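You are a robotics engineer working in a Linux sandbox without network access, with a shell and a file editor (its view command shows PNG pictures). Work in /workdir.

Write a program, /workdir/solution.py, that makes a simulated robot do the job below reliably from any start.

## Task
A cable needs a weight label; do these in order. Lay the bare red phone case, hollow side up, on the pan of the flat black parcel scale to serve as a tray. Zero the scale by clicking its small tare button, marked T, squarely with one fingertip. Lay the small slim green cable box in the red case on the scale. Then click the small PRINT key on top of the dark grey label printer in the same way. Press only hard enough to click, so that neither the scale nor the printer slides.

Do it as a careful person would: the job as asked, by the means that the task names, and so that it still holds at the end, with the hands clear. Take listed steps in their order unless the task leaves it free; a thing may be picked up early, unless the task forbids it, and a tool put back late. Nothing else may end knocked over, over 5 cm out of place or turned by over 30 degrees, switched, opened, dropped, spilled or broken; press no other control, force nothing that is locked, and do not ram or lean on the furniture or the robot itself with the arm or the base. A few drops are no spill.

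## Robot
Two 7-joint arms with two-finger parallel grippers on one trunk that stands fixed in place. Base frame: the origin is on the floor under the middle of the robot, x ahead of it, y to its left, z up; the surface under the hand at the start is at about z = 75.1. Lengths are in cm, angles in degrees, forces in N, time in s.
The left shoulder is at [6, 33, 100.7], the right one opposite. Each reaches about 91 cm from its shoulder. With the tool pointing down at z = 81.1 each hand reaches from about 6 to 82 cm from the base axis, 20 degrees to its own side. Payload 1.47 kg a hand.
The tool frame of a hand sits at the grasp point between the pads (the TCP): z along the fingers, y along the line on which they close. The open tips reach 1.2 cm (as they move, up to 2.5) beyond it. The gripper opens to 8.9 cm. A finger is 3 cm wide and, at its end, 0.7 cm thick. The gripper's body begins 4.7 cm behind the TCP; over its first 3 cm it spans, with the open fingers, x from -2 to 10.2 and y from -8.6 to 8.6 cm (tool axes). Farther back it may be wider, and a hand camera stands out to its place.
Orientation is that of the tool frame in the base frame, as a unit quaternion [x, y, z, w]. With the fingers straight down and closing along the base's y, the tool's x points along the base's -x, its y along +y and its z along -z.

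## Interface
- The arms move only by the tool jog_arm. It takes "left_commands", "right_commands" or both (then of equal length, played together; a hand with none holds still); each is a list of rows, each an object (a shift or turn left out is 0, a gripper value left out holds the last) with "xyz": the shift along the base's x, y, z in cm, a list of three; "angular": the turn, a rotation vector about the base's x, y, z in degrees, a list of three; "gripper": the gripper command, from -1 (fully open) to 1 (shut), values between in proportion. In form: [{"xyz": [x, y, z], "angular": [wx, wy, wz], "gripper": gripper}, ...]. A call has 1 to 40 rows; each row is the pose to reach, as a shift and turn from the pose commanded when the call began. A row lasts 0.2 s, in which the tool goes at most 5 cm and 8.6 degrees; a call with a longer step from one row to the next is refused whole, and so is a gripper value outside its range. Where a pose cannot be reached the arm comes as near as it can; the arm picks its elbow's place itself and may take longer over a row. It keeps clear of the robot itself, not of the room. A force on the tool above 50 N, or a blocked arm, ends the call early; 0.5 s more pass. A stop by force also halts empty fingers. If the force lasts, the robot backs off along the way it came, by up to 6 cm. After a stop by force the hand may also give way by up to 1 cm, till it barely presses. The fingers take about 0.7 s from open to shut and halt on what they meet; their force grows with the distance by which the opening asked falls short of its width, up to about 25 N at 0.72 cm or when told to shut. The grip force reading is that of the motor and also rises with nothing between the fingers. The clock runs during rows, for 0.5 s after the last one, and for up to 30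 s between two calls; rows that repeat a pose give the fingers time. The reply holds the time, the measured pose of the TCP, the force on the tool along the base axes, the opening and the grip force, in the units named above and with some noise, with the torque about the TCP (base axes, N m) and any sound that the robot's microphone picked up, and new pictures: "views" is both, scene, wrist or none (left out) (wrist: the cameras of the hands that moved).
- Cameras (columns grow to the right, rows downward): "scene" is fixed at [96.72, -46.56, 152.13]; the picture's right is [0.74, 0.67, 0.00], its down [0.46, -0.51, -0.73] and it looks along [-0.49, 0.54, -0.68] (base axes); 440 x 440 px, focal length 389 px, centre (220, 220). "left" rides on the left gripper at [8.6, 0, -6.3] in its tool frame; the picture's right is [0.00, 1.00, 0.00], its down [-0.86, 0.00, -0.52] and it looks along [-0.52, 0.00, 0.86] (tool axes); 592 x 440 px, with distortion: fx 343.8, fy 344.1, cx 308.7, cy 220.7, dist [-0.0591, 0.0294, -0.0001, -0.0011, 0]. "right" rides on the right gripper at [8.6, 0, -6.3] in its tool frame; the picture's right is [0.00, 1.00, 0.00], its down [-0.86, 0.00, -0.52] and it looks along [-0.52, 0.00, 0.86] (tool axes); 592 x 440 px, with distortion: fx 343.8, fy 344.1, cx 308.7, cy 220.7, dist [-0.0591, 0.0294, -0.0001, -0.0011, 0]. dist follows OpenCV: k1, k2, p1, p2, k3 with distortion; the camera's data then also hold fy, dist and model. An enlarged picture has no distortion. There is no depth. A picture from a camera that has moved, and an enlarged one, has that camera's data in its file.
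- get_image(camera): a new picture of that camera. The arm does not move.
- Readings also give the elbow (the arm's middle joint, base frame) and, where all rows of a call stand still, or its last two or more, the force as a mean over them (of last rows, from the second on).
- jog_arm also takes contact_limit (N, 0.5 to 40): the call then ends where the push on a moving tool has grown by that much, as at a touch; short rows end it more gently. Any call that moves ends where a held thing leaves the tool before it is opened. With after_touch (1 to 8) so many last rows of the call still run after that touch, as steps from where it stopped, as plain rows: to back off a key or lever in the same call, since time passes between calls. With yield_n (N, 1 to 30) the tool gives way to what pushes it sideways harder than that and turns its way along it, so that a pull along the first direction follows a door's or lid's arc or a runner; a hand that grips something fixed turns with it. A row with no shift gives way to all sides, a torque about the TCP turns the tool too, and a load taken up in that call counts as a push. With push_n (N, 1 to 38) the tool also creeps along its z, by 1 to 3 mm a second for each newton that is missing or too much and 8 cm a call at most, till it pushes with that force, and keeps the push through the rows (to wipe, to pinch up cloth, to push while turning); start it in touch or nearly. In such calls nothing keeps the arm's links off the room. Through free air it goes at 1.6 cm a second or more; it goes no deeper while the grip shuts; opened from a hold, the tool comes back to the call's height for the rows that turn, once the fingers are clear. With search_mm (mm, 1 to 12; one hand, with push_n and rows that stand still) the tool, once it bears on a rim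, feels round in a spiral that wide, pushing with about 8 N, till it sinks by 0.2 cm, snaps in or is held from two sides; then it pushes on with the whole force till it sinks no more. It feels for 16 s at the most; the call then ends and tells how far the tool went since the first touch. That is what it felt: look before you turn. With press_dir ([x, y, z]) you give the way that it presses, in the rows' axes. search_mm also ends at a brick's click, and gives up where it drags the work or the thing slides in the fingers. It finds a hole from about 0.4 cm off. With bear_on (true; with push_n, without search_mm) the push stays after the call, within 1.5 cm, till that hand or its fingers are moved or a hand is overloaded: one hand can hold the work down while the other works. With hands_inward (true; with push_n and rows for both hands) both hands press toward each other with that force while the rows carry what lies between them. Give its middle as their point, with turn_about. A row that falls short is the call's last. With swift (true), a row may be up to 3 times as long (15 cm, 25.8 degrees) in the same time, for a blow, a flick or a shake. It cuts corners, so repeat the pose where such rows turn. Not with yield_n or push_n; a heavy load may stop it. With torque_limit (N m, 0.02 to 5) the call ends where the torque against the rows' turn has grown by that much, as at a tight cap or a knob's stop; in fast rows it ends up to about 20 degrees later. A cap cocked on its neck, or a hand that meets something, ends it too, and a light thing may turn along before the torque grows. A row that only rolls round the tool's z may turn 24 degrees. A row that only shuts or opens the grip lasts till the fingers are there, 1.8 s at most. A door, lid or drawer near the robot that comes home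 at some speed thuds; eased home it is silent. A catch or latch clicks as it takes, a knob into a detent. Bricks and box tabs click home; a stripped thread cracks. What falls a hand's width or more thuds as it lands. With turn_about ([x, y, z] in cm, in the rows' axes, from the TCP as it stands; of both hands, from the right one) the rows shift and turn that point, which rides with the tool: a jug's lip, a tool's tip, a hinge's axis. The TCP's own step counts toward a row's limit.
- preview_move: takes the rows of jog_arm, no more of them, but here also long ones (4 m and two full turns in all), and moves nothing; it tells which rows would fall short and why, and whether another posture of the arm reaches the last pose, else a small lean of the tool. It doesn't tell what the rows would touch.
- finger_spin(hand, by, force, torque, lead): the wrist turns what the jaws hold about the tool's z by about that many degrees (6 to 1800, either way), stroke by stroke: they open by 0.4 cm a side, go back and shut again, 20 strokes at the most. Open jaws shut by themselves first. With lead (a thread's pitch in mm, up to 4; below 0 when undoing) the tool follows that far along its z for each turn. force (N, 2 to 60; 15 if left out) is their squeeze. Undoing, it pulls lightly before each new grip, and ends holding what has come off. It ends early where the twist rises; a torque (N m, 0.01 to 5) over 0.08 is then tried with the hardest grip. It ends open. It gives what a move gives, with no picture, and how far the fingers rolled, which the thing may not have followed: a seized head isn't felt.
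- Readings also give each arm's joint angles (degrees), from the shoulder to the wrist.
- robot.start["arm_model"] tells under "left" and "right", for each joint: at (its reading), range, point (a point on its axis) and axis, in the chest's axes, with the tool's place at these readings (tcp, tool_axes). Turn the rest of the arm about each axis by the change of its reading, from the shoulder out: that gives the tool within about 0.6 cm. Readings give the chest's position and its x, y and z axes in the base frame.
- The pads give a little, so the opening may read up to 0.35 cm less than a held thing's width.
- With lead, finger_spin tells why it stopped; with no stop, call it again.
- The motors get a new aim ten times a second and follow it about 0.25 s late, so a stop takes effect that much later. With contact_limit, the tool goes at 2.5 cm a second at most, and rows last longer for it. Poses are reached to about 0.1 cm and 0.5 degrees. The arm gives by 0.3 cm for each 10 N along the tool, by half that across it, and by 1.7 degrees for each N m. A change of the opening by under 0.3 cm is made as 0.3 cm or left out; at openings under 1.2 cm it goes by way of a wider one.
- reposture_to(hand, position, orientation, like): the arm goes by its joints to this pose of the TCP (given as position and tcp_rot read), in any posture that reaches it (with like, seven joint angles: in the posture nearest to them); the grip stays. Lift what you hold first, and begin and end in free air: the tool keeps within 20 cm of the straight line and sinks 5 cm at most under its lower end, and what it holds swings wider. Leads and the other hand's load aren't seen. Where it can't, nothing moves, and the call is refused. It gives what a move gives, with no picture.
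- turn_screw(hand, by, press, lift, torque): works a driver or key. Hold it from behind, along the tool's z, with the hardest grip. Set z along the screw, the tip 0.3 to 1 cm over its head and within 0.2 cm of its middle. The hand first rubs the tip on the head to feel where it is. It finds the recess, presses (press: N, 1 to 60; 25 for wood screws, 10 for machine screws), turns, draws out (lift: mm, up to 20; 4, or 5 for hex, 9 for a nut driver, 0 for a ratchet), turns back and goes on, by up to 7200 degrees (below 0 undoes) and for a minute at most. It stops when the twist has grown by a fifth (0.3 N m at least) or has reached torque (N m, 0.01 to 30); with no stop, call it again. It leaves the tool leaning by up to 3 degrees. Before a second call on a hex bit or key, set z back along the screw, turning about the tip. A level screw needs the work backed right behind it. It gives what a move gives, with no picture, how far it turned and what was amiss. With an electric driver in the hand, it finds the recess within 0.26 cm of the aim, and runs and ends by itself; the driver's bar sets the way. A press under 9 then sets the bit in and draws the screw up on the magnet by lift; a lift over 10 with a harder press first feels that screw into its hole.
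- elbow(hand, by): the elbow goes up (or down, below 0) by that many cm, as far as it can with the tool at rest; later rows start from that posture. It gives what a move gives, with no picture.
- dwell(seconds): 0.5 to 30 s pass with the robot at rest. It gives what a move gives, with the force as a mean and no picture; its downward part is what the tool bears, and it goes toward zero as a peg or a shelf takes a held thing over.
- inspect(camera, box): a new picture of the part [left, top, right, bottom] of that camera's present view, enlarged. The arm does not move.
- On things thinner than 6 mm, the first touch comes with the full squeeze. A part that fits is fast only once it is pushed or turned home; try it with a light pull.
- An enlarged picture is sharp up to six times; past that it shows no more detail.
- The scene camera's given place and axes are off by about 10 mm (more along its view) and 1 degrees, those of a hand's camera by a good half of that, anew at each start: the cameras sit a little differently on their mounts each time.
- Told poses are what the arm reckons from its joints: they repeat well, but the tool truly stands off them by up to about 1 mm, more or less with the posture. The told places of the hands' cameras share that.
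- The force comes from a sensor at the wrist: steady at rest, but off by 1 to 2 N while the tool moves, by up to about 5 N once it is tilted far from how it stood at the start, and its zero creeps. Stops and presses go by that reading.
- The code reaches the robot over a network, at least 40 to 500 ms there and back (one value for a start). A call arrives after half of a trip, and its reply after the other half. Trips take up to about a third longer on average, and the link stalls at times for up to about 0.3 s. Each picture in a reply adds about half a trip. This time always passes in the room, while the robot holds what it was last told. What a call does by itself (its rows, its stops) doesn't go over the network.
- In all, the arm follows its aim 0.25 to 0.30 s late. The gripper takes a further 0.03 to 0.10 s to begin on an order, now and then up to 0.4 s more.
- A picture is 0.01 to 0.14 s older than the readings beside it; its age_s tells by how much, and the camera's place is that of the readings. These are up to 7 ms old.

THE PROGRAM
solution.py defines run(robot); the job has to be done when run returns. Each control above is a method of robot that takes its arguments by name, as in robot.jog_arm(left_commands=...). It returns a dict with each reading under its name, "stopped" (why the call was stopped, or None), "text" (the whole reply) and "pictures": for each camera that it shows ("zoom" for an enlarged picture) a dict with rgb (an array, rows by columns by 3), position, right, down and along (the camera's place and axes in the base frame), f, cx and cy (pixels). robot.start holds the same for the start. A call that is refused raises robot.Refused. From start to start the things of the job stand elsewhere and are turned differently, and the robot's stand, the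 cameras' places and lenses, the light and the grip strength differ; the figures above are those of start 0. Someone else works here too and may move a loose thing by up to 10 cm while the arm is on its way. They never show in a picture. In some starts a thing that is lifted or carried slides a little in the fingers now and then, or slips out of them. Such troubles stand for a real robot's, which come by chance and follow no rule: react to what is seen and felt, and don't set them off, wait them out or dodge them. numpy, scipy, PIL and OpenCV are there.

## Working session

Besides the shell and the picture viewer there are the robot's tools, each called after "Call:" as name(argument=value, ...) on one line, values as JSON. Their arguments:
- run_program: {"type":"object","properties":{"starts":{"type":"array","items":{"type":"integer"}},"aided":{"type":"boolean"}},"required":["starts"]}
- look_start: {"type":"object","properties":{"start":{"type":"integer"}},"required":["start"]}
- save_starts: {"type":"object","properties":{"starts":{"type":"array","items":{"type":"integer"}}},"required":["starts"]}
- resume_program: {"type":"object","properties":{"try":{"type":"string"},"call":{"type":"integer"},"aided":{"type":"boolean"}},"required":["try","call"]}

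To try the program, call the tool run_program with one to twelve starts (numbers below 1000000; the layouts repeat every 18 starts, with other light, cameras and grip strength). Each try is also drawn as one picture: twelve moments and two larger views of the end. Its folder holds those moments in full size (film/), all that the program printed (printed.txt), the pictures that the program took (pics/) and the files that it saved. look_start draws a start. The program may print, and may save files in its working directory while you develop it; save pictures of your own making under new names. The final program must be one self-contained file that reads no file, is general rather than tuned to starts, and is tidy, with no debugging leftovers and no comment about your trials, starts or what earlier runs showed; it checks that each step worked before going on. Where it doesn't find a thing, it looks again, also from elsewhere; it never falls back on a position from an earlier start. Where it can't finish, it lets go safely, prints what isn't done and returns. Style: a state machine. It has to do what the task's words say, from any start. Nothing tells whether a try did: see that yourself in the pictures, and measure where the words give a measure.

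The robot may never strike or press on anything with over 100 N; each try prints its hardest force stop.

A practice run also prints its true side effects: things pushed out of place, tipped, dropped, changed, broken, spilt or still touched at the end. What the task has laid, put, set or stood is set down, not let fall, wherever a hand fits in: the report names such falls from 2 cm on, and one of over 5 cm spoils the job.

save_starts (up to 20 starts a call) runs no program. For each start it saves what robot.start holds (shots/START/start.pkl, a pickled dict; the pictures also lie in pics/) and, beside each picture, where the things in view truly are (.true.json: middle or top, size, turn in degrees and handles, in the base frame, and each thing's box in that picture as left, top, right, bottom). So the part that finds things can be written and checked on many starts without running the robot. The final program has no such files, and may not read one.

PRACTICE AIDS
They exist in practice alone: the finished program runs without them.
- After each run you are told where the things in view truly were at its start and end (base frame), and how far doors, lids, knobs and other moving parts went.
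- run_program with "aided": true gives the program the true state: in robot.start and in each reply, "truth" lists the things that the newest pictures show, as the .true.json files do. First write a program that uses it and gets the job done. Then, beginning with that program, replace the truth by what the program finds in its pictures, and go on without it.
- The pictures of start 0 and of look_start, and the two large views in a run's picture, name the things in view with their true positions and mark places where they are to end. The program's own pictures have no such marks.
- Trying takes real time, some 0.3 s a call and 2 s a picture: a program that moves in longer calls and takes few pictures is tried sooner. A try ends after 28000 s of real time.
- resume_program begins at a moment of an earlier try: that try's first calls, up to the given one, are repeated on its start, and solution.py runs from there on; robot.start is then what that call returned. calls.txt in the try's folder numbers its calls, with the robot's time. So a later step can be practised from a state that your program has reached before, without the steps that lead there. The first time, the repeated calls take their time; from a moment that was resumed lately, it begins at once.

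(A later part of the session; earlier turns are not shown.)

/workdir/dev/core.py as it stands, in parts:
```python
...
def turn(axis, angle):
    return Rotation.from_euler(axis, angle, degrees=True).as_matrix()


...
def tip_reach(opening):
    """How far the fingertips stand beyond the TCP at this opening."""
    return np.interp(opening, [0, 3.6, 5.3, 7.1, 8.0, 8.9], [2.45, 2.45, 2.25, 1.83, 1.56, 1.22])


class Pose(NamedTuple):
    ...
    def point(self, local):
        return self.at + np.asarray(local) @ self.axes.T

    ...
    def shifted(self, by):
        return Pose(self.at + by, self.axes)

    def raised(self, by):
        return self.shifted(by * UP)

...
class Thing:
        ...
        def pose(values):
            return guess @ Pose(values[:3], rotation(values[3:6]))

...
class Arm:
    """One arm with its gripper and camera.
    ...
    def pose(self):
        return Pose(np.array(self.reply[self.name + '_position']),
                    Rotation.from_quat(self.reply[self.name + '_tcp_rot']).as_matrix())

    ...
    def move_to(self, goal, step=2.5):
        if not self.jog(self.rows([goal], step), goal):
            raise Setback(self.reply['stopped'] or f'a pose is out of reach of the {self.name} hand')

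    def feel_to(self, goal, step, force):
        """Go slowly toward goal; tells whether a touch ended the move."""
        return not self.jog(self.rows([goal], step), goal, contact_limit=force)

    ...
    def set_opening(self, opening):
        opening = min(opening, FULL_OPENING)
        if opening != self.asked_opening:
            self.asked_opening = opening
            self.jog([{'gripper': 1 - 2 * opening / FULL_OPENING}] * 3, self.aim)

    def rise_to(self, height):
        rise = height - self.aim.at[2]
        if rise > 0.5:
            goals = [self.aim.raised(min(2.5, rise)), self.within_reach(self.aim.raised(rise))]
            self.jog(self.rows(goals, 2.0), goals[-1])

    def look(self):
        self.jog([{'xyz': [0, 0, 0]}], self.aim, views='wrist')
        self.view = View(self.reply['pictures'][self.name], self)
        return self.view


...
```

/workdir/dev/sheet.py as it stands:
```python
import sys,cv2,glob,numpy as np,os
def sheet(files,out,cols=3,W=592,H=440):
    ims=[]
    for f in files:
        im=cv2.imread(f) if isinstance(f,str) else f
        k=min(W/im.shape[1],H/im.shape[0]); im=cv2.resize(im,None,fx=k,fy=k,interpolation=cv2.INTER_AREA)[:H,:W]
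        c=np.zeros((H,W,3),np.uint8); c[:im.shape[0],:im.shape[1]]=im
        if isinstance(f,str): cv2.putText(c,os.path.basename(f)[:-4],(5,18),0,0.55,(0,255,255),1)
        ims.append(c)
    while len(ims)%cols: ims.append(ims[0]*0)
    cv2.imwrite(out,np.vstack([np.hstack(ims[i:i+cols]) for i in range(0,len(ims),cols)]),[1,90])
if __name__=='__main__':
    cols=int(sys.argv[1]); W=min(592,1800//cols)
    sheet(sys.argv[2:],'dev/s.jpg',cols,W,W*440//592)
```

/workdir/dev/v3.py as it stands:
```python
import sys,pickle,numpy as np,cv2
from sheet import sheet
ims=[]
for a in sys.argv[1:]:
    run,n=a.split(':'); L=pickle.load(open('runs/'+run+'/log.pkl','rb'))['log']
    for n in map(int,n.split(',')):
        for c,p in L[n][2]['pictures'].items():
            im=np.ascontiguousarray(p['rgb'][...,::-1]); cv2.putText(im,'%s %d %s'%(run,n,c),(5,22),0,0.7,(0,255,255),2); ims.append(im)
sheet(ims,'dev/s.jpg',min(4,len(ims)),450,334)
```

```bash
cd /workdir && cat dev/core.py > solution.py && cat >> solution.py <<'EOF'


def run(robot):
    arm=Arm(robot,'right')
    def say(t): print(t,arm.reply['right_position'],arm.reply['right_wrist_force'],arm.opening,arm.reply['right_gripper_force'],arm.reply['stopped'])
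    case=Pose(np.array([31.75,-14.87,75.04]),turn('z',92.9))
    axes=arm.pose.axes
    arm.set_opening(0); say('empty shut')
    tool=Pose(case.point([0,3.9,0.4+tip_reach(0)]),axes)
    arm.set_opening(2.4); arm.move_to(tool.raised(1.7)); print(arm.feel_to(tool,0.2,3)); say('down'); arm.look()
    arm.set_opening(0); say('shut')
    arm.move_to(tool.raised(4),1.2); arm.look(); say('up'); print([t for t in arm.reply['truth'] if t['name']=='bare phone case'][:1])
    g=tool.shifted([18,-1.7,4]); arm.move_to(g); arm.look(); say('over'); print([t for t in arm.reply['truth'] if t['name']=='bare phone case'][:1])
    print(arm.feel_to(g.raised(-3),0.1,2)); say('set')
    arm.set_opening(2.4); say('open'); arm.rise_to(87); arm.look(); print([t for t in arm.reply['truth'] if t['name']=='bare phone case'][:1])
EOF
python3 dev/v3.py 011_start1809:$(sed -n '/DROPPED cable box 9.7/,$p' runs/011_start1809/trace.txt | grep PIC | awk '{print $1}' | sed -n '1,4p' | paste -sd,); sed -n '/DROPPED cable box 9.7/,/DROPPED cable box 4/p' runs/011_start1809/trace.txt | grep -E "find|CL" | cut -c1-120
```

```text
 find cable box [47.59 -9.37 75.91] yaw 89.7 tilt 9.8 (9.8, 3.0, 1.8) ov 0.92 vis 1.00
 find red case [ 48.15 -22.13  76.86] yaw 83.0 tilt 1.0 (16.4, 8.0, 1.1) ov 0.95 vis 1.00
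 find cable box [47.59 -9.37 75.91] yaw 89.7 tilt 9.8 (9.8, 3.0, 1.8) ov 0.92 vis 1.00
 find cable box [47.59 -9.4  77.09] yaw 89.7 tilt 18.0 (9.8, 3.0, 1.8) ov 0.97 vis 1.00
 find cable box [47.59 -9.48 77.3 ] yaw 89.7 tilt 18.3 (9.8, 3.0, 1.8) ov 0.98 vis 1.00
   143 jog l t 223.6 [47.63, -8.51, 80.1] [32, 29, 11, 112, 20, 29, -66] F [-0.5, -0.4, 0.1] w 4.65 0.0  CL  
 find cable box [47.58 -9.49 77.38] yaw 89.7 tilt 18.4 (9.8, 3.0, 1.8) ov 0.99 vis 1.00
 find cable box [47.57 -9.46 80.01] yaw 89.7 tilt 0.7 (9.8, 3.0, 1.8) ov 1.00 vis 0.81
```

Call:
resume_program(try="011_start1806", call=41, aided=true)

```text
start 1806: the program ran to its end; ended at 93 s after 14 calls; force stops 0; side effects: none; picture: runs/012_start1806/film.png
truly, at the start (base frame, cm): bare phone case middle [29.2, -9.5, 75.5], turned 1.0 degrees; parcel scale pan top [49.8, -16.7, 76.7], turned -84.0 degrees; parcel scale tare button middle [40.0, -23.3, 76.8], slid to -0.0 (shut 0.0, open 0.2); cable box middle [39.3, 20.4, 75.8], turned 10.0 degrees; red phone case top [29.2, -9.5, 75.1], turned 1.0 degrees; print key middle [86.8, 3.3, 83.1], slid to -0.0 (shut 0.0, open 0.2); parcel scale middle [48.0, -16.9, 75.8], turned -84.0 degrees; packed phone case middle [61.5, 1.0, 75.5], turned -84.0 degrees; empty yellow-topped sleeve middle [59.9, 13.9, 75.0]; bare phone case middle [56.2, 26.1, 75.5], turned -80.0 degrees; screen glass middle [63.2, -28.4, 75.9], turned -84.0 degrees; customer phone middle [63.2, -28.4, 75.4], turned -84.0 degrees; bare phone case middle [55.2, 35.6, 75.5], turned -86.0 degrees
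truly, at the end (base frame, cm): bare phone case middle [49.7, -16.7, 77.3], turned 3.0 degrees; parcel scale pan top [49.8, -16.7, 76.7], turned -84.0 degrees; parcel scale tare button middle [40.0, -23.3, 76.8], slid to -0.0 (shut 0.0, open 0.2); cable box middle [39.3, 20.4, 75.8], turned 10.0 degrees; red phone case top [49.7, -16.7, 76.9], turned 3.0 degrees; print key middle [86.8, 3.3, 83.1], slid to -0.0 (shut 0.0, open 0.2); parcel scale middle [48.0, -16.9, 75.8], turned -84.0 degrees; screen glass middle [63.2, -28.4, 75.9], turned -84.0 degrees; customer phone middle [63.2, -28.4, 75.4], turned -84.0 degrees; packed phone case middle [61.5, 1.0, 75.5], turned -84.0 degrees; sponge middle [63.5, -41.5, 76.5]; empty yellow-topped sleeve middle [59.9, 13.9, 75.0]; curing lamp start key middle [85.5, -15.3, 81.1], slid to -0.0 (shut 0.0, open 0.2); curing lamp drawer middle [88.1, -11.9, 76.2], slid to 0.0 (shut 0.0, open 17.5); desk charger middle [60.6, 56.7, 76.7], turned -84.0 degrees
truly, parts that move: parcel scale tare button slides from 0 (shut) to 2 (open) mm: -0 at the start, -0 to -0 on the way, -0 at the end; print key slides from 0 (shut) to 2 (open) mm: -0 at the start, -0 to -0 on the way, -0 at the end; curing lamp start key slides from 0 (shut) to 2 (open) mm: -0 at the start, -0 to -0 on the way, -0 at the end; curing lamp drawer slides from 0 (shut) to 175 (open) mm: 0 at the start, 0 to 0 on the way, 0 at the end; label printer lid turns from 0 (shut) to 105 (open) degrees: -0 at the start, -0 to -0 on the way, -0 at the end; sealer time dial turns from -45 (shut) to 45 (open) degrees: -45 at the start, -45 to -45 on the way, -45 at the end; sealer arm turns from -20 (shut) to 0 (open) degrees: -20 at the start, -20 to -20 on the way, -20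 at the end
empty shut [31.74, -14.87, 81.35] [0.3, -0.2, -0.1] 0.0 22.8 None
False
down [27.88, -15.05, 77.87] [0.0, -0.3, 0.0] 2.4 0.0 None
shut [27.89, -15.04, 77.88] [0.1, -0.6, 0.1] 0.19 24.4 None
up [27.83, -15.06, 81.92] [0.2, 0.0, -0.6] 0.19 23.5 None
[{'name': 'bare phone case', 'centre': [31.7, -15.0, 79.5], 'size': [8.0, 16.4, 1.1], 'yaw': 3.0, 'tilt': 0, 'foot_top_z': [78.9, 80.0]}]
over [45.81, -16.76, 81.87] [-0.1, -0.3, -0.3] 0.19 24.3 None
[{'name': 'bare phone case', 'centre': [49.7, -16.7, 79.4], 'size': [8.0, 16.4, 1.1], 'yaw': 3.0, 'tilt': 0, 'foot_top_z': [78.8, 80.0]}]
True
set [45.94, -16.75, 79.7] [0.0, 0.0, 0.0] 0.19 24.4 stopped in row 24 (right hand): the force on the tool changed by as much as was asked; the commanded pose now lies on the row's line, as far along as the tool got
open [45.94, -16.75, 79.7] [0.0, -0.1, 0.0] 2.4 0.0 None
[{'name': 'bare phone case', 'centre': [49.7, -16.7, 77.3], 'size': [8.0, 16.4, 1.1], 'yaw': 3.0, 'tilt': 0, 'foot_top_z': [76.7, 77.8]}]
```

View /workdir/dev/s.jpg

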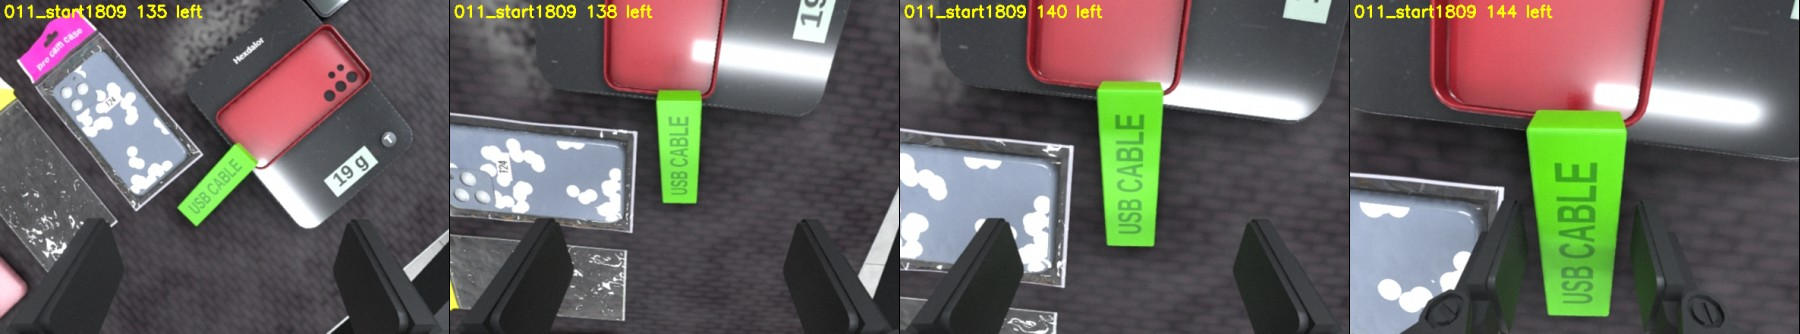

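```bash
cd /workdir && wc -l dev/core.py && sed -n 1,420p dev/core.py
```

```text
1036 dev/core.py
"""Weigh a cable box in a red phone case on the parcel scale and print its label.

Lengths are in cm, angles in degrees, forces in N.  Only the shapes and colours
of the things are known beforehand: where they are comes from the hand cameras.
The state machine is the class Job at the end of the file.
"""
import itertools
from collections import Counter
from enum import Enum, auto
from typing import NamedTuple

import cv2
import numpy as np
from scipy.ndimage import gaussian_filter1d
from scipy.optimize import least_squares
from scipy.signal import find_peaks
from scipy.spatial.transform import Rotation

# The robot.
SHOULDER = np.array([6.0, 33.0, 100.7])   # the left one
UPPER_ARM, FOREARM = 29.77, 35.12
UPPER_ARM_BEND, ELBOW_BEND = 10.2, 22.9   # built into the links
WRIST_BACK, WRIST_ASIDE = 24.7, 7.6       # the wrist, from the TCP
MIN_STRETCH, MAX_STRETCH = 13.0, 64.2     # shoulder to wrist
MAX_ROLL = 155.0
HAND_CAMERA = np.array([8.6, 0.0, -6.3])
HAND_CAMERA_AXIS = np.array([-0.517, 0.0, 0.856])
FULL_OPENING = 8.88
FINGER_WIDTH, FINGER_THICKNESS = 3.0, 0.7
NOMINAL_COUNTER = 75.0

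# Views over the left half of the work space: x, y, z, lean, roll.
SURVEY_VIEWS = [(45, 0, 102, 0, -60), (60, 8, 106, 31, 0), (40, 8, 108, 31, 0),
                (50, 25, 102, 0, 100), (40, 42, 108, 31, 0)]
SEARCH_VIEWS = [(62, 15, 112, 50, 0), (50, 40, 114, 40, 0), (32, 52, 112, 25, 0),
                (34, 12, 112, 15, 0), (48, -5, 110, 40, 0)]
PARKED = (31, 58, 110, 0, 0)

UP = np.array([0.0, 0.0, 1.0])
FINGERS_DOWN = np.diag([1.0, -1.0, -1.0])


class Setback(Exception):
    """A step did not work; it may be tried again."""


# ---------------------------------------------------------------- geometry

def turn(axis, angle):
    return Rotation.from_euler(axis, angle, degrees=True).as_matrix()


def rotation(vector):
    return Rotation.from_rotvec(vector, degrees=True).as_matrix()


def heading(vector):
    return np.degrees(np.arctan2(vector[1], vector[0]))


def corners(xs, ys, zs):
    return np.array(list(itertools.product(xs, ys, zs)), float)


def bounding_rectangle(points):
    """Middle, length, width and heading of the least rectangle round points, from above."""
    middle, (a, b), angle = cv2.minAreaRect(points[:, :2].astype(np.float32))
    return middle, max(a, b), min(a, b), angle if a > b else angle + 90


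def tip_reach(opening):
    """How far the fingertips stand beyond the TCP at this opening."""
    return np.interp(opening, [0, 3.6, 5.3, 7.1, 8.0, 8.9], [2.45, 2.45, 2.25, 1.83, 1.56, 1.22])


class Pose(NamedTuple):
    at: np.ndarray
    axes: np.ndarray

    def point(self, local):
        return self.at + np.asarray(local) @ self.axes.T

    def local(self, point):
        return (np.asarray(point) - self.at) @ self.axes

    def __matmul__(self, other):
        return Pose(self.point(other.at), self.axes @ other.axes)

    def inverse(self):
        return Pose(-self.at @ self.axes, self.axes.T)

    def shifted(self, by):
        return Pose(self.at + by, self.axes)

    def raised(self, by):
        return self.shifted(by * UP)

    def levelled(self):
        return Pose(self.at, turn('z', heading(self.axes[:, 0])))

    @property
    def tilt(self):
        return np.degrees(np.arccos(min(1.0, abs(self.axes[2, 2]))))


# ---------------------------------------------------------------- cameras

class View:
    """One picture of a hand camera, corrected for how the camera sits on its mount."""

    def __init__(self, picture, arm):
        self.rgb = picture['rgb']
        self.grey = cv2.cvtColor(self.rgb, cv2.COLOR_RGB2GRAY)
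        self.focal = np.array([picture['f'], picture.get('fy', picture['f'])])
        self.centre = np.array([picture['cx'], picture['cy']]) - 0.5
        self.distortion = np.array(picture.get('dist', np.zeros(5)), float)
        axes = np.array([picture['right'], picture['down'], picture['along']]).T
        self.told = Pose(np.array(picture['position']), Rotation.from_matrix(axes).as_matrix())
        self.arm, self.tool, self.opening = arm, arm.pose, arm.opening

    @property
    def camera(self):
        return self.told @ self.arm.mount

    def project(self, points):
        seen = self.camera.local(points)
        depth = np.maximum(seen[..., 2], 0.5)
        x, y = seen[..., 0] / depth, seen[..., 1] / depth
        k1, k2, p1, p2, k3 = self.distortion
        r2 = np.minimum(x * x + y * y, 4.0)
        radial = 1 + r2 * (k1 + r2 * (k2 + r2 * k3))
        bent = np.stack([x * radial + 2 * p1 * x * y + p2 * (r2 + 2 * x * x),
                         y * radial + 2 * p2 * x * y + p1 * (r2 + 2 * y * y)], -1)
        return bent * self.focal + self.centre

    def rays(self, pixels):
        """Unit rays through the pixels, in the camera's axes."""
        bent = (np.reshape(pixels, (-1, 1, 2)) - self.centre) / self.focal
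        flat = cv2.undistortPoints(bent, np.eye(3), self.distortion)[:, 0]
        rays = np.c_[flat, np.ones(len(flat))]
        return rays / np.linalg.norm(rays, axis=1, keepdims=True)

    def on_plane(self, pixels, height):
        camera = self.camera
        rays = self.rays(pixels) @ camera.axes.T
        return camera.at + rays * (height - camera.at[2]) / np.minimum(rays[:, 2:], -0.05)

    def grid(self, pose, size, density):
        """The pixels that show a rectangle lying at pose, with density samples a cm."""
        columns, rows = (np.arange(n) - (n - 1) / 2 for n in np.round(np.multiply(size, density)))
        x, y = np.meshgrid(columns / density, -rows / density)
        return self.project(pose.point(np.stack([x, y, 0 * x], -1))).astype(np.float32)

    def patch(self, pose, size, density, channel=None):
        """That rectangle as seen from straight above, in grey or in one colour channel."""
        picture = self.grey if channel is None else self.rgb[..., channel]
        return cv2.remap(picture.astype(np.float32), self.grid(pose, size, density), None, cv2.INTER_LINEAR)

    def fill(self, pixels):
        """Mask of the convex hull of the pixels."""
        mask = np.zeros(self.grey.shape, np.uint8)
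        cv2.fillConvexPoly(mask, cv2.convexHull(np.round(pixels).astype(np.int32)), 1)
        return mask > 0

    def unobstructed(self):
        """Mask of the picture without its border and the hand's own fingers."""
        mask = np.zeros(self.grey.shape, bool)
        mask[3:-3, 3:-3] = True
        pad, tip = self.opening / 2, tip_reach(self.opening)
        across = (-FINGER_WIDTH / 2 - 0.2, FINGER_WIDTH / 2 + 0.2)
        parts = [corners(across, (pad - 0.2, pad + 0.9), (tip + 0.2, tip - 4.5)),
                 corners(across, (pad, pad + 1.8), (tip - 0.6, tip - 4.5)),
                 corners(across, (pad - 1.0, 8.8), (tip - 3.8, tip - 7.0))]
        for part, side in itertools.product(parts, (1, -1)):
            mask &= ~self.fill(self.project(self.tool.point(part * [1, side, 1])))
        return mask


def match_views(views):
    """Rays to spots that two views both show: (view, other view, its rays, the other's rays)."""
    sift = cv2.SIFT_create(2500, contrastThreshold=0.015, enable_precise_upscale=True)
    counter = Pose(np.array([50.0, 0.0, NOMINAL_COUNTER]), np.eye(3))
    density, features, matches = 9, [], []
    for view in views:
        grid = view.grid(counter, (70, 90), density)
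        mask = cv2.remap(view.unobstructed().astype(np.uint8), grid, None, cv2.INTER_NEAREST)
        spots, looks = sift.detectAndCompute(cv2.remap(view.grey, grid, None, cv2.INTER_LINEAR), mask)
        if len(spots) > 10:
            places = np.float32([spot.pt for spot in spots])
            rays = view.rays(cv2.remap(grid, places[None], None, cv2.INTER_LINEAR))
            features.append((view, places / density, looks, rays))
    for first, second in itertools.combinations(features, 2):
        (a, places_a, looks_a, rays_a), (b, places_b, looks_b, rays_b) = first, second
        pairs = [(best.queryIdx, best.trainIdx)
                 for best, other in cv2.BFMatcher().knnMatch(looks_a, looks_b, k=2)
                 if best.distance < 0.75 * other.distance
                 and np.linalg.norm(places_a[best.queryIdx] - places_b[best.trainIdx]) < 6]
        if pairs and np.linalg.norm(a.told.at - b.told.at) > 8:
            i, j = np.transpose(pairs)
            matches.append((a, b, rays_a[i], rays_b[j]))
    return matches


def calibrate(views):
    """The camera mount that makes the views' rays meet, and the height of the counter."""
    matches = match_views(views)
    if sum(len(match[2]) for match in matches) < 100:
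        raise Setback('too little detail in view to calibrate a camera')

    def mount(values):
        return Pose(values[:3], rotation(values[3:]))

    def meet(values):
        gaps, heights = [], []
        for a, b, rays_a, rays_b in matches:
            first, second = a.told @ mount(values), b.told @ mount(values)
            u, v, base = rays_a @ first.axes.T, rays_b @ second.axes.T, second.at - first.at
            normal = np.cross(u, v)
            sine = np.maximum(np.linalg.norm(normal, axis=1), 1e-6)
            gaps.append(normal @ base / sine)
            heights.append(first.at[2] + u[:, 2] * np.sum(np.cross(base, v) * normal, 1) / sine ** 2)
        return np.concatenate(gaps), np.concatenate(heights)

    values = np.zeros(6)
    for tolerance in (0.5, 0.15, 0.05):
        values = least_squares(lambda x: meet(x)[0], values, loss='cauchy', f_scale=tolerance).x
    gaps, heights = meet(values)
    heights = heights[np.abs(gaps) < 0.1]
    if len(heights) < 0.5 * len(gaps):
        raise Setback('the views of a camera do not agree')
    # The counter is the lowest level on which many of the spots lie.
    counts, levels = np.histogram(heights, np.arange(-8, 8, 0.05) + NOMINAL_COUNTER)
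    counts = gaussian_filter1d(counts.astype(float), 2.5)
    peaks = find_peaks(counts, height=0.3 * counts.max())[0]
    if not len(peaks):
        raise Setback('the counter was not seen')
    return mount(values), np.median(heights[np.abs(heights - levels[peaks[0]]) < 0.25])


# ---------------------------------------------------------------- loose things

class Sighting(NamedTuple):
    pose: Pose          # the middle of the underside; x along the length, z up
    size: tuple         # length, width and height as it lies
    outlines: list      # (view, pixels on the outline) behind this pose
    overlap: float      # of the fitted shape and the coloured patch
    visible: float      # share of the shape that is in plain view

    @property
    def whole(self):
        return self.visible > 0.85


class Thing:
    """A block of one colour, found by fitting its shape to the outline of that colour."""

    def __init__(self, name, sizes, rounding, masks, spare, tip_gap):
        self.name, self.sizes, self.rounding, self.masks = name, sizes, rounding, masks
        self.spare = spare        # opening beyond its width with which to go round it
        self.tip_gap = tip_gap    # height of the gripping fingertips over its underside
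        self.seen = None

    def shape(self, size):
        angles = np.radians(np.linspace(0, 90, 5))
        arc = (np.array(size[:2]) / 2 - self.rounding
               + self.rounding * np.c_[np.cos(angles), np.sin(angles)])
        quarter = np.c_[arc, np.full(len(arc), size[2])]
        return np.concatenate([quarter * signs for signs in corners((1, -1), (1, -1), (0, 1))])

    def fit(self, outlines, guess, size):
        """The pose near guess at which the shape has these outlines."""
        shape = self.shape(size)

        def pose(values):
            return guess @ Pose(values[:3], rotation(values[3:6]))

        def misfit(values):
            points, fringe = pose(values).point(shape), values[6]
            errors = [values * [0.05, 0.05, 1.0, 0.4, 0.4, 0.01, 2.0]]
            for view, outline in outlines:
                pixels = view.project(points)
                hull = pixels[cv2.convexHull(pixels.astype(np.float32), returnPoints=False)[:, 0]]
                normals = (np.roll(hull, -1, 0) - hull)[:, ::-1] * [1, -1]
                normals /= np.maximum(np.linalg.norm(normals, axis=1, keepdims=True), 1e-9)
                outside = np.max(outline @ normals.T - np.sum(hull * normals, 1), 1) - fringe
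                errors.append(outside / (1 + outside ** 2) ** 0.3)
            return np.concatenate(errors)

        return pose(least_squares(misfit, np.zeros(7), x_scale=[1, 1, 1, 8, 8, 8, 2], max_nfev=40).x)

    def patches(self, view, clear):
        """Patches of the thing's colour: (hull, pixels that lie on the thing's own outline)."""
        for mask, core in self.masks(cv2.GaussianBlur(view.rgb.astype(np.float32), (0, 0), 0.7)):
            mask = cv2.morphologyEx(mask.astype(np.uint8), cv2.MORPH_CLOSE, np.ones((3, 3)))
            mask &= cv2.dilate(clear.astype(np.uint8), np.ones((5, 5)))
            for contour in cv2.findContours(mask, cv2.RETR_EXTERNAL, cv2.CHAIN_APPROX_NONE)[0]:
                hull = cv2.convexHull(contour)
                if cv2.contourArea(hull) < 300 or core[view.fill(hull) & (mask > 0)].mean() < 0.12:
                    continue
                outline = [(x, y) for x, y in contour[::1 + len(contour) // 250, 0].tolist()
                           if clear[y, x] and cv2.pointPolygonTest(hull, (x, y), True) < 2]
                if len(outline) > 25:
                    yield hull, np.array(outline, float)

    def guesses(self, view, hull, counter):
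        """Rough (pose, size) pairs for a patch; several where it is only a part of the thing."""
        for size in self.sizes:
            middle, length, width, angle = bounding_rectangle(view.on_plane(hull, counter + size[2]))
            if 0.3 * size[0] < length < 1.5 * size[0] and 0.3 * size[1] < width < size[1] + 5:
                extras = (0,) if length > 0.7 * size[0] else (0, 90)
                shares = (0,) if length > size[0] else (0, 0.25, -0.25)
                for extra, share in itertools.product(extras, shares):
                    pose = Pose(np.array([*middle, counter]), turn('z', angle + extra))
                    yield pose.shifted(share * size[0] * pose.axes[:, 0]), size

    def find(self, view, counter, expected=None):
        """The best sighting in this view, or None; expected is a (pose, size) to start from."""
        clear, found = view.unobstructed(), []
        for hull, outline in self.patches(view, clear):
            patch = view.fill(hull) & clear
            for guess, size in [expected] if expected else self.guesses(view, hull, counter):
                pose = self.fit([(view, outline)], guess, size)
                pixels = view.project(pose.point(self.shape(size)))
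                drawn = view.fill(pixels) & clear
                overlap = np.sum(drawn & patch) / np.sum(drawn | patch)
                visible = drawn.sum() / max(1.0, cv2.contourArea(cv2.convexHull(np.float32(pixels))))
                if overlap > 0.82 and visible > 0.3 and -1.5 < pose.at[2] - counter < 9:
                    found.append(Sighting(pose, size, [(view, outline)], overlap, min(1.0, visible)))
        return max(found, key=lambda s: s.overlap + 0.1 * s.visible - 0.002 * s.pose.tilt, default=None)


def hollow_side_up(case):
    """Tells a sighted phone case's side by the diagonal on which its camera holes lie."""
    view, _ = case.outlines[-1]
    red = view.patch(case.pose, np.subtract(case.size[:2], 1.4), 10, channel=0)
    holes = np.argwhere(red < 0.55 * np.median(red)) - np.divide(red.shape, 2)
    return np.sign(holes.prod(axis=1)).sum() > -0.015 * red.size


def without_fringe(strength):
    """Mask that leaves out the blurred fringe round a patch of colour."""
    return strength > 0.45 * cv2.dilate(strength, np.ones((7, 7)))


def red_masks(rgb):
    """Wide and strict masks of red, each with the deep red that pink never shows."""
    red, green, blue = cv2.split(rgb)
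    excess = red - np.maximum(green, blue)
    reddish = (excess > 22) & (np.abs(blue - green) < 0.5 * excess) & without_fringe(excess)
    deep = reddish & (excess > 0.56 * red)
    return [(reddish & (excess > share * red), deep) for share in (0.3, 0.48)]


def green_masks(rgb):
    """Wide and strict masks of green, each with the strong yellowish green that teal never shows."""
    red, green, blue = cv2.split(rgb)
    excess = green - blue
    greenish = (green - red > 0.05 * green + 4) & (excess > 20) & without_fringe(excess)
    strong = greenish & (excess > 0.4 * green) & (green - red > 0.15 * green)
    return [(greenish & (excess > share * green + 8), strong) for share in (0.1, 0.3)]


# ---------------------------------------------------------------- scale and printer

class Device:
    """A machine with a pale display and a round key to the right of it.

    Its pose is that of the top of the key: x to the right, y to the back, z up.
    """

    KEY_HEIGHT, KEY_TRAVEL = 0.25, 0.2
    DENSITY = 24

    def __init__(self, name, height, display, key_offset, mark, mark_size, bulk):
        self.name, self.height, self.display, self.key_offset = name, height, display, key_offset
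        self.bulk = bulk          # blocks (least corner, greatest corner) to keep the idle finger off
        self.mark_size = mark_size
        ticks = np.arange(round(mark_size * self.DENSITY)) / self.DENSITY
        ticks -= ticks.mean()
        drawn = mark(*np.meshgrid(ticks, -ticks)).astype(np.float32)
        self.mark = self.strokes(cv2.GaussianBlur(drawn, (0, 0), 1.2))
        self.pose = None

    @staticmethod
    def strokes(patch):
        return cv2.GaussianBlur(patch, (0, 0), 1.0) - cv2.GaussianBlur(patch, (0, 0), 5.0)

    def displays(self, view, height):
        """Pale rectangles of the display's size: (misfit, middle, heading)."""
        for level in range(70, 251, 15):
            bright = (view.grey > level).astype(np.uint8)
            for contour in cv2.findContours(bright, cv2.RETR_LIST, cv2.CHAIN_APPROX_SIMPLE)[0]:
                if cv2.contourArea(contour) < 150:
                    continue
                points = view.on_plane(cv2.convexHull(contour), height)
                middle, length, width, angle = bounding_rectangle(points)
                misfit = np.abs(np.subtract((length, width), self.display)).max()
                if misfit < 0.35 and cv2.contourArea(np.float32(points[:, :2])) > 0.9 * length * width:
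                    yield misfit, np.array([*middle, height]), angle

    def find(self, view, counter):
        """The pose at which this view shows the display with the key's mark beside it, or None."""
        best, found, slack = 0.55, None, 0.375
        for misfit, middle, angle in self.displays(view, counter + self.height):
            for axes in turn('z', angle), turn('z', angle + 180):
                key = Pose(middle + axes @ [self.key_offset, 0, self.KEY_HEIGHT], axes)
                patch = view.patch(key, [self.mark_size + 2 * slack] * 2, self.DENSITY)
                scores = cv2.matchTemplate(self.strokes(patch), self.mark, cv2.TM_CCOEFF_NORMED)
                _, score, _, (column, row) = cv2.minMaxLoc(scores)
                if score - 0.3 * misfit > best:
                    at = key.point([column / self.DENSITY - slack, slack - row / self.DENSITY, 0])
                    best, found = score - 0.3 * misfit, Pose(at, turn('z', heading(at - middle)))
        return found

    def text_width(self, view):
        """Width of the centred text on the display, or None where glare hides some of it."""
        middle = self.pose @ Pose(np.array([-self.key_offset, 0, -self.KEY_HEIGHT]), np.eye(3))
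        patch = view.patch(middle, np.subtract(self.display, 0.5), self.DENSITY)
        darkest = cv2.GaussianBlur(patch, (0, 0), 0.8).min(axis=0)
        paper = np.percentile(patch, 75)
```

```bash
cd /workdir && sed -n 420,760p dev/core.py
```

```text
        paper = np.percentile(patch, 75)
        contrast = paper - darkest.min()
        if contrast < 0.3 * paper:
            return None
        inked = np.flatnonzero(darkest < paper - 0.45 * contrast)
        left, right = (inked[[0, -1]] - (len(darkest) - 1) / 2) / self.DENSITY
        return right - left if abs(left + right) < 0.45 else None


class Scale(Device):
    PAN = Pose(np.array([-5.6, 10.3, -Device.KEY_HEIGHT]), np.eye(3))
    FOCUS = (-5.0, 7.0, 0.0)

    def __init__(self):
        super().__init__('scale', 1.8, (6.0, 2.4), 5.55, self.letter_t, 1.25,
                         [((-14.2, -2.5, -2.1), (3.0, 19.6, 2.0))])

    @staticmethod
    def letter_t(x, y):
        return (np.abs(y - 0.03) < 0.46) & (np.abs(x) < np.where(y > 0.31, 0.39, 0.1))

    def read(self, view):
        """'zero' for "0 g", 'loaded' for a weight of more digits, None if unreadable."""
        width = self.text_width(view)
        if width is None or width < 2.5:
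            return None
        return 'zero' if width < 3.4 else 'loaded'


class Printer(Device):
    LABEL_END = Pose(np.array([-2.7, -8.1, -5.25]), np.eye(3))
    FOCUS = (-2.5, -2.0, 0.0)

    def __init__(self):
        super().__init__('printer', 8.2, (4.6, 1.8), 4.4, self.ring, 2.25,
                         [((-7.9, -2.9, -8.5), (2.2, 12.0, 1.3)),
                          ((-6.2, -8.8, -8.5), (0.7, -2.9, -5.2))])

    @staticmethod
    def ring(x, y):
        return (np.abs(np.hypot(x, y) - 0.91) < 0.06) + 0.4 * ((np.abs(x) < 0.45) & (np.abs(y) < 0.1))

    def read(self, view):
        """'label' if a white label sticks out over the end of the chute, else 'empty'."""
        beyond = self.LABEL_END.shifted([0, -1.6, 0])
        label, counter = (view.patch(self.pose @ place, (4.4, 0.6), self.DENSITY)
                          for place in (self.LABEL_END, beyond))
        return 'label' if np.percentile(label, 70) > np.percentile(counter, 70) + 45 else 'empty'


# ---------------------------------------------------------------- arms

class Arm:
    """One arm with its gripper and camera.

    Attitudes are told by lean (of the fingers, away from the shoulder) and roll
    (of the camera round the fingers, 0 on the side away from the shoulder).
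    """

    def __init__(self, robot, name):
        self.robot, self.name = robot, name
        self.side = 1 if name == 'left' else -1
        self.shoulder = SHOULDER * [1, self.side, 1]
        self.reply = robot.start
        self.mount = Pose(np.zeros(3), np.eye(3))
        self.aim = self.pose      # as last commanded; rows count from it
        self.asked_opening = FULL_OPENING
        self.view = None          # the last picture, till the hand moves again

    @property
    def pose(self):
        return Pose(np.array(self.reply[self.name + '_position']),
                    Rotation.from_quat(self.reply[self.name + '_tcp_rot']).as_matrix())

    @property
    def opening(self):
        return self.reply[self.name + '_gripper_width']

    @property
    def holding(self):
        return self.opening > self.asked_opening + 0.08 and self.reply[self.name + '_gripper_force'] > 2

    def distance(self, point):
        return np.linalg.norm((point - self.shoulder)[:2])

    def attitude(self, point, lean, roll):
        outward = turn('z', heading(point - self.shoulder))
        return outward @ turn('y', -lean) @ turn('z', roll) @ FINGERS_DOWN

    def own_side(self, x, y, z, lean, roll):
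        """A pose told for the left arm, mirrored for the right one."""
        at = np.array([x, self.side * y, z], float)
        return Pose(at, self.attitude(at, lean, self.side * roll))

    def aimed_at(self, point, lean, roll, distance):
        axes = self.attitude(point, lean, roll)
        return Pose(point - axes @ (HAND_CAMERA + distance * HAND_CAMERA_AXIS), axes)

    def wrist(self, pose):
        """Where the wrist is, from the shoulder, with the tool at pose."""
        across = pose.local(self.shoulder) * [1, 1, 0]
        return pose.point(WRIST_ASIDE * across / np.linalg.norm(across) - WRIST_BACK * UP) - self.shoulder

    def stretch(self, pose):
        return np.linalg.norm(self.wrist(pose))

    def roll(self, pose):
        return heading(turn('z', -heading(pose.at - self.shoulder)) @ pose.axes[:, 0])

    def within_reach(self, pose):
        """The pose, drawn in level toward the shoulder as far as the arm's length demands."""
        wrist = self.wrist(pose)
        level = np.linalg.norm(wrist[:2])
        excess = level - np.sqrt(MAX_STRETCH ** 2 - wrist[2] ** 2)
        return pose.shifted(-max(0.0, excess) / level * wrist * [1, 1, 0])

    def posture(self, pose):
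        """Joint angles near pose with the elbow up and the arm in one upright plane."""
        wrist = self.wrist(pose)
        span = np.linalg.norm(wrist)
        cosines = [(UPPER_ARM ** 2 + span ** 2 - FOREARM ** 2) / (2 * UPPER_ARM * span),
                   (span ** 2 - UPPER_ARM ** 2 - FOREARM ** 2) / (2 * UPPER_ARM * FOREARM),
                   wrist[2] / span]
        lift, fold, slope = np.degrees(np.arccos(np.clip(cosines, -1, 1)))
        shoulder, elbow = slope - lift - UPPER_ARM_BEND, fold + ELBOW_BEND
        fingers = turn('z', -heading(wrist)) @ pose.axes[:, 2]
        hand = 180 - heading([-fingers[2], fingers[0]]) - shoulder - elbow
        return np.array([-self.side * heading(wrist), shoulder, 0, elbow, 0, hand,
                         self.side * self.roll(pose)])

    def arrived(self, goal):
        """Note the outcome of a move; tells whether it went through to goal."""
        through = (self.reply['stopped'] is None and 'out of reach' not in self.reply['text']
                   and np.linalg.norm(self.pose.at - goal.at) < 3)
        self.aim, self.view = goal if through else self.pose, None
        return through

    def swing_to(self, pose):
        """Go to a pose in free air by the joints; tells whether the arm got there."""
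        try:
            self.reply = self.robot.reposture_to(
                hand=self.name, position=pose.at.tolist(), like=self.posture(pose).tolist(),
                orientation=Rotation.from_matrix(pose.axes).as_quat().tolist())
        except self.robot.Refused:
            return False
        return self.arrived(pose)

    def rows(self, goals, step):
        """Rows for jog_arm that lead straight from one goal to the next."""
        start, last, rows = self.aim, self.aim, []
        for goal in goals:
            shift = goal.at - last.at
            spin = Rotation.from_matrix(goal.axes @ last.axes.T).as_rotvec(degrees=True)
            count = int(min(30, 1 + max(np.linalg.norm(shift) / step, np.linalg.norm(spin) / 6)))
            for share in np.arange(1, count + 1) / count:
                turned = Rotation.from_matrix(rotation(share * spin) @ last.axes @ start.axes.T)
                rows.append({'xyz': (last.at + share * shift - start.at).tolist(),
                             'angular': turned.as_rotvec(degrees=True).tolist()})
            last = goal
        return rows

    def can_follow(self, goals):
        rows = self.rows(goals, 4.0)
        rows = rows[::-(1 + len(rows) // 40)][::-1]
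        return 'fall short' not in self.robot.preview_move(**{self.name + '_commands': rows})['text']

    def jog(self, rows, goal, **options):
        self.reply = self.robot.jog_arm(**{self.name + '_commands': rows}, **options)
        return self.arrived(goal)

    def move_to(self, goal, step=2.5):
        if not self.jog(self.rows([goal], step), goal):
            raise Setback(self.reply['stopped'] or f'a pose is out of reach of the {self.name} hand')

    def feel_to(self, goal, step, force):
        """Go slowly toward goal; tells whether a touch ended the move."""
        return not self.jog(self.rows([goal], step), goal, contact_limit=force)

    def nudge_down(self, depth):
        """Sink a little and come to rest: (upward force on the tool, whether a click was heard)."""
        self.jog([{'xyz': [0, 0, -depth]}] * 2, self.aim.raised(-depth))
        force = self.reply.get(self.name + '_mean force', self.reply[self.name + '_wrist_force'])
        return force[2], 'click' in str(self.reply.get('heard', ''))

    def set_opening(self, opening):
        opening = min(opening, FULL_OPENING)
        if opening != self.asked_opening:
            self.asked_opening = opening
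            self.jog([{'gripper': 1 - 2 * opening / FULL_OPENING}] * 3, self.aim)

    def rise_to(self, height):
        rise = height - self.aim.at[2]
        if rise > 0.5:
            goals = [self.aim.raised(min(2.5, rise)), self.within_reach(self.aim.raised(rise))]
            self.jog(self.rows(goals, 2.0), goals[-1])

    def look(self):
        self.jog([{'xyz': [0, 0, 0]}], self.aim, views='wrist')
        self.view = View(self.reply['pictures'][self.name], self)
        return self.view


class Grasp(NamedTuple):
    arm: Arm
    thing: Thing
    hold: Pose      # the tool in the thing's frame
    goal: Pose      # where the thing is to lie


def grasps(arms, thing, goal, share):
    """Ways to take a thing across its width and bring it to goal, the easiest first.

    The fingers close on it at that share of its length from its middle.
    """
    pose, (length, width, _) = thing.seen.pose, thing.seen.size
    options = []
    for arm, flip, end, pitch in itertools.product(arms, (0, 180), (0, 180), (0, 10, -10, 20, -20)):
        axes = turn('z', flip) @ turn('y', pitch) @ FINGERS_DOWN
        tips = thing.tip_gap + FINGER_WIDTH / 2 * abs(np.sin(np.radians(pitch)))
        hold = Pose([share * length, 0, tips] - tip_reach(width) * axes[:, 2], axes)
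        lying = Pose(goal.at, goal.axes @ turn('z', end))
        take, leave = pose @ hold, lying @ hold
        rolls = np.array([arm.roll(take), arm.roll(leave)])
        far = max(arm.stretch(take.raised(5)), arm.stretch(leave.raised(3)))
        near = min(arm.stretch(take), arm.stretch(leave))
        if far < MAX_STRETCH and np.abs(rolls).max() < MAX_ROLL and np.ptp(rolls) < 120:
            cost = (20 * abs(pitch) + 100 * max(0, MIN_STRETCH - near) + 5 * far
                    + np.ptp(rolls) + 0.5 * np.abs(rolls).max())
            options.append((cost, Grasp(arm, thing, hold, lying)))
    return [grasp for _, grasp in sorted(options, key=lambda option: option[0])]


def presses(arms, device):
    """Ways to set one fingertip on a device's key, the most upright first: (arm, opening, pose).

    The outer finger of the open hand presses while the idle one hangs clear
    beside the device.  Where there is no room for that, the hand is shut and
    leans, so that only its lower finger touches.
    """
    key = device.pose
    for lean, arm in itertools.product(range(0, 70, 2), arms):
        rolls = (90,) if lean else (90, 60, 120, 30, 150, 0, -30, -60, -90, -120, -150)
        for opening, roll in itertools.product((FULL_OPENING, 8, 7, 6.5, 6, 5.5, 0), rolls):
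            axes, reach = arm.attitude(key.at, lean, roll), tip_reach(opening)
            fingertip = [0, opening / 2 + 0.2 if opening else -0.45, reach]
            pose = Pose(key.at - axes @ fingertip, axes)
            if arm.stretch(pose.raised(1)) > MAX_STRETCH:
                continue
            idle = corners(np.linspace(-0.5, 0.5, 5) * FINGER_WIDTH,
                           (-opening / 2, -opening / 2 - FINGER_THICKNESS), (reach,))
            idle = key.local(pose.raised(-device.KEY_TRAVEL).point(idle))
            room = min(np.linalg.norm(idle - np.clip(idle, *block), axis=1).min() for block in device.bulk)
            if room > 0.8 if opening else lean >= 20:
                yield arm, opening, pose


# ---------------------------------------------------------------- the job

class State(Enum):
    SURVEY = auto()
    TAKE_CASE = auto()
    LAY_CASE = auto()
    CHECK_CASE = auto()
    PRESS_TARE = auto()
    CHECK_TARE = auto()
    TAKE_BOX = auto()
    LAY_BOX = auto()
    CHECK_BOX = auto()
    PUT_BOX_BACK = auto()
    PRESS_PRINT = auto()
    CHECK_PRINT = auto()
    DONE = auto()


class Job:
    """The state machine: each state is the method of its name, which returns the next state."""

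    STEPS = ('lay the red case on the scale', 'zero the scale',
             'lay the cable box in the case', 'print the label')
    AFTER_SETBACK = {State.LAY_CASE: State.CHECK_CASE, State.LAY_BOX: State.CHECK_BOX,
                     State.PRESS_TARE: State.CHECK_TARE, State.PRESS_PRINT: State.CHECK_PRINT}
    MAX_VISITS = 12
    KEY_FORCES = (6, 12, 22, 36)     # at which to give up waiting for the click, try by try
    LOOKS = ((31, 0, 27), (52, 0, 27), (25, 70, 28), (25, -70, 28), (5, 0, 30), (62, 0, 30), (40, 0, 38))
    GRIP_PLACES = (0, 0, 0.2, -0.2, 0.35, -0.35)     # along a thing, try by try
    SQUEEZE = 0.35        # opening asked, below a held thing's width
    CARRY_HEIGHT = 4.0    # of a carried thing over the counter
    FREE_HEIGHT = 12.0    # of the TCP over the counter, for moves by the joints

    def __init__(self, robot):
        self.robot = robot
        self.arms = [Arm(robot, 'right'), Arm(robot, 'left')]
        self.arm = self.arms[1]
        self.case = Thing('red case', [(16.4, 8.0, 1.1)], 1.1, red_masks, 0.9, 0.25)
        self.box = Thing('cable box', [(9.8, 3.0, 1.8), (9.8, 1.8, 3.0)], 0.05, green_masks, 1.6, 0.5)
        self.scale, self.printer = Scale(), Printer()
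        self.counter = NOMINAL_COUNTER
        self.grasp = None
        self.box_home = None
        self.taps, self.reaches = Counter(), Counter()
        self.steps_done = 0

    def run(self):
        state, visits = State.SURVEY, Counter()
        while state is not State.DONE and visits[state] < self.MAX_VISITS:
            visits[state] += 1
            try:
                state = getattr(self, state.name.lower())()
            except (Setback, self.robot.Refused, ValueError, cv2.error) as trouble:
                print(f'{state.name}: {trouble}')
                self.let_go()
                self.arm.view = None
                state = self.AFTER_SETBACK.get(state, state)
        self.park(self.arm)
        left = self.STEPS[self.steps_done:]
        print('Not done: ' + '; '.join(left) if left else 'Done: the cable is weighed and its label printed.')

    # States

    def survey(self):
        views, heights = [], []
        for arm in self.arms:
            own = list(self.views_from(arm, [arm.own_side(*place) for place in SURVEY_VIEWS]))
            arm.mount, height = calibrate(own)
            views += own
            heights.append(height)
        self.counter = np.mean(heights)
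        for thing in self.case, self.box:
            found = filter(None, (thing.find(view, self.counter) for view in views))
            thing.seen = max(found, key=lambda seen: seen.visible + seen.overlap, default=None)
        for device, view in itertools.product((self.scale, self.printer), views):
            device.pose = device.find(view, self.counter) or device.pose
        if self.scale.pose is None:
            self.read(self.scale)
        return State.TAKE_CASE

    def take_case(self):
        self.steps_done = 0
        self.take(self.case, self.pan())
        return State.LAY_CASE
```

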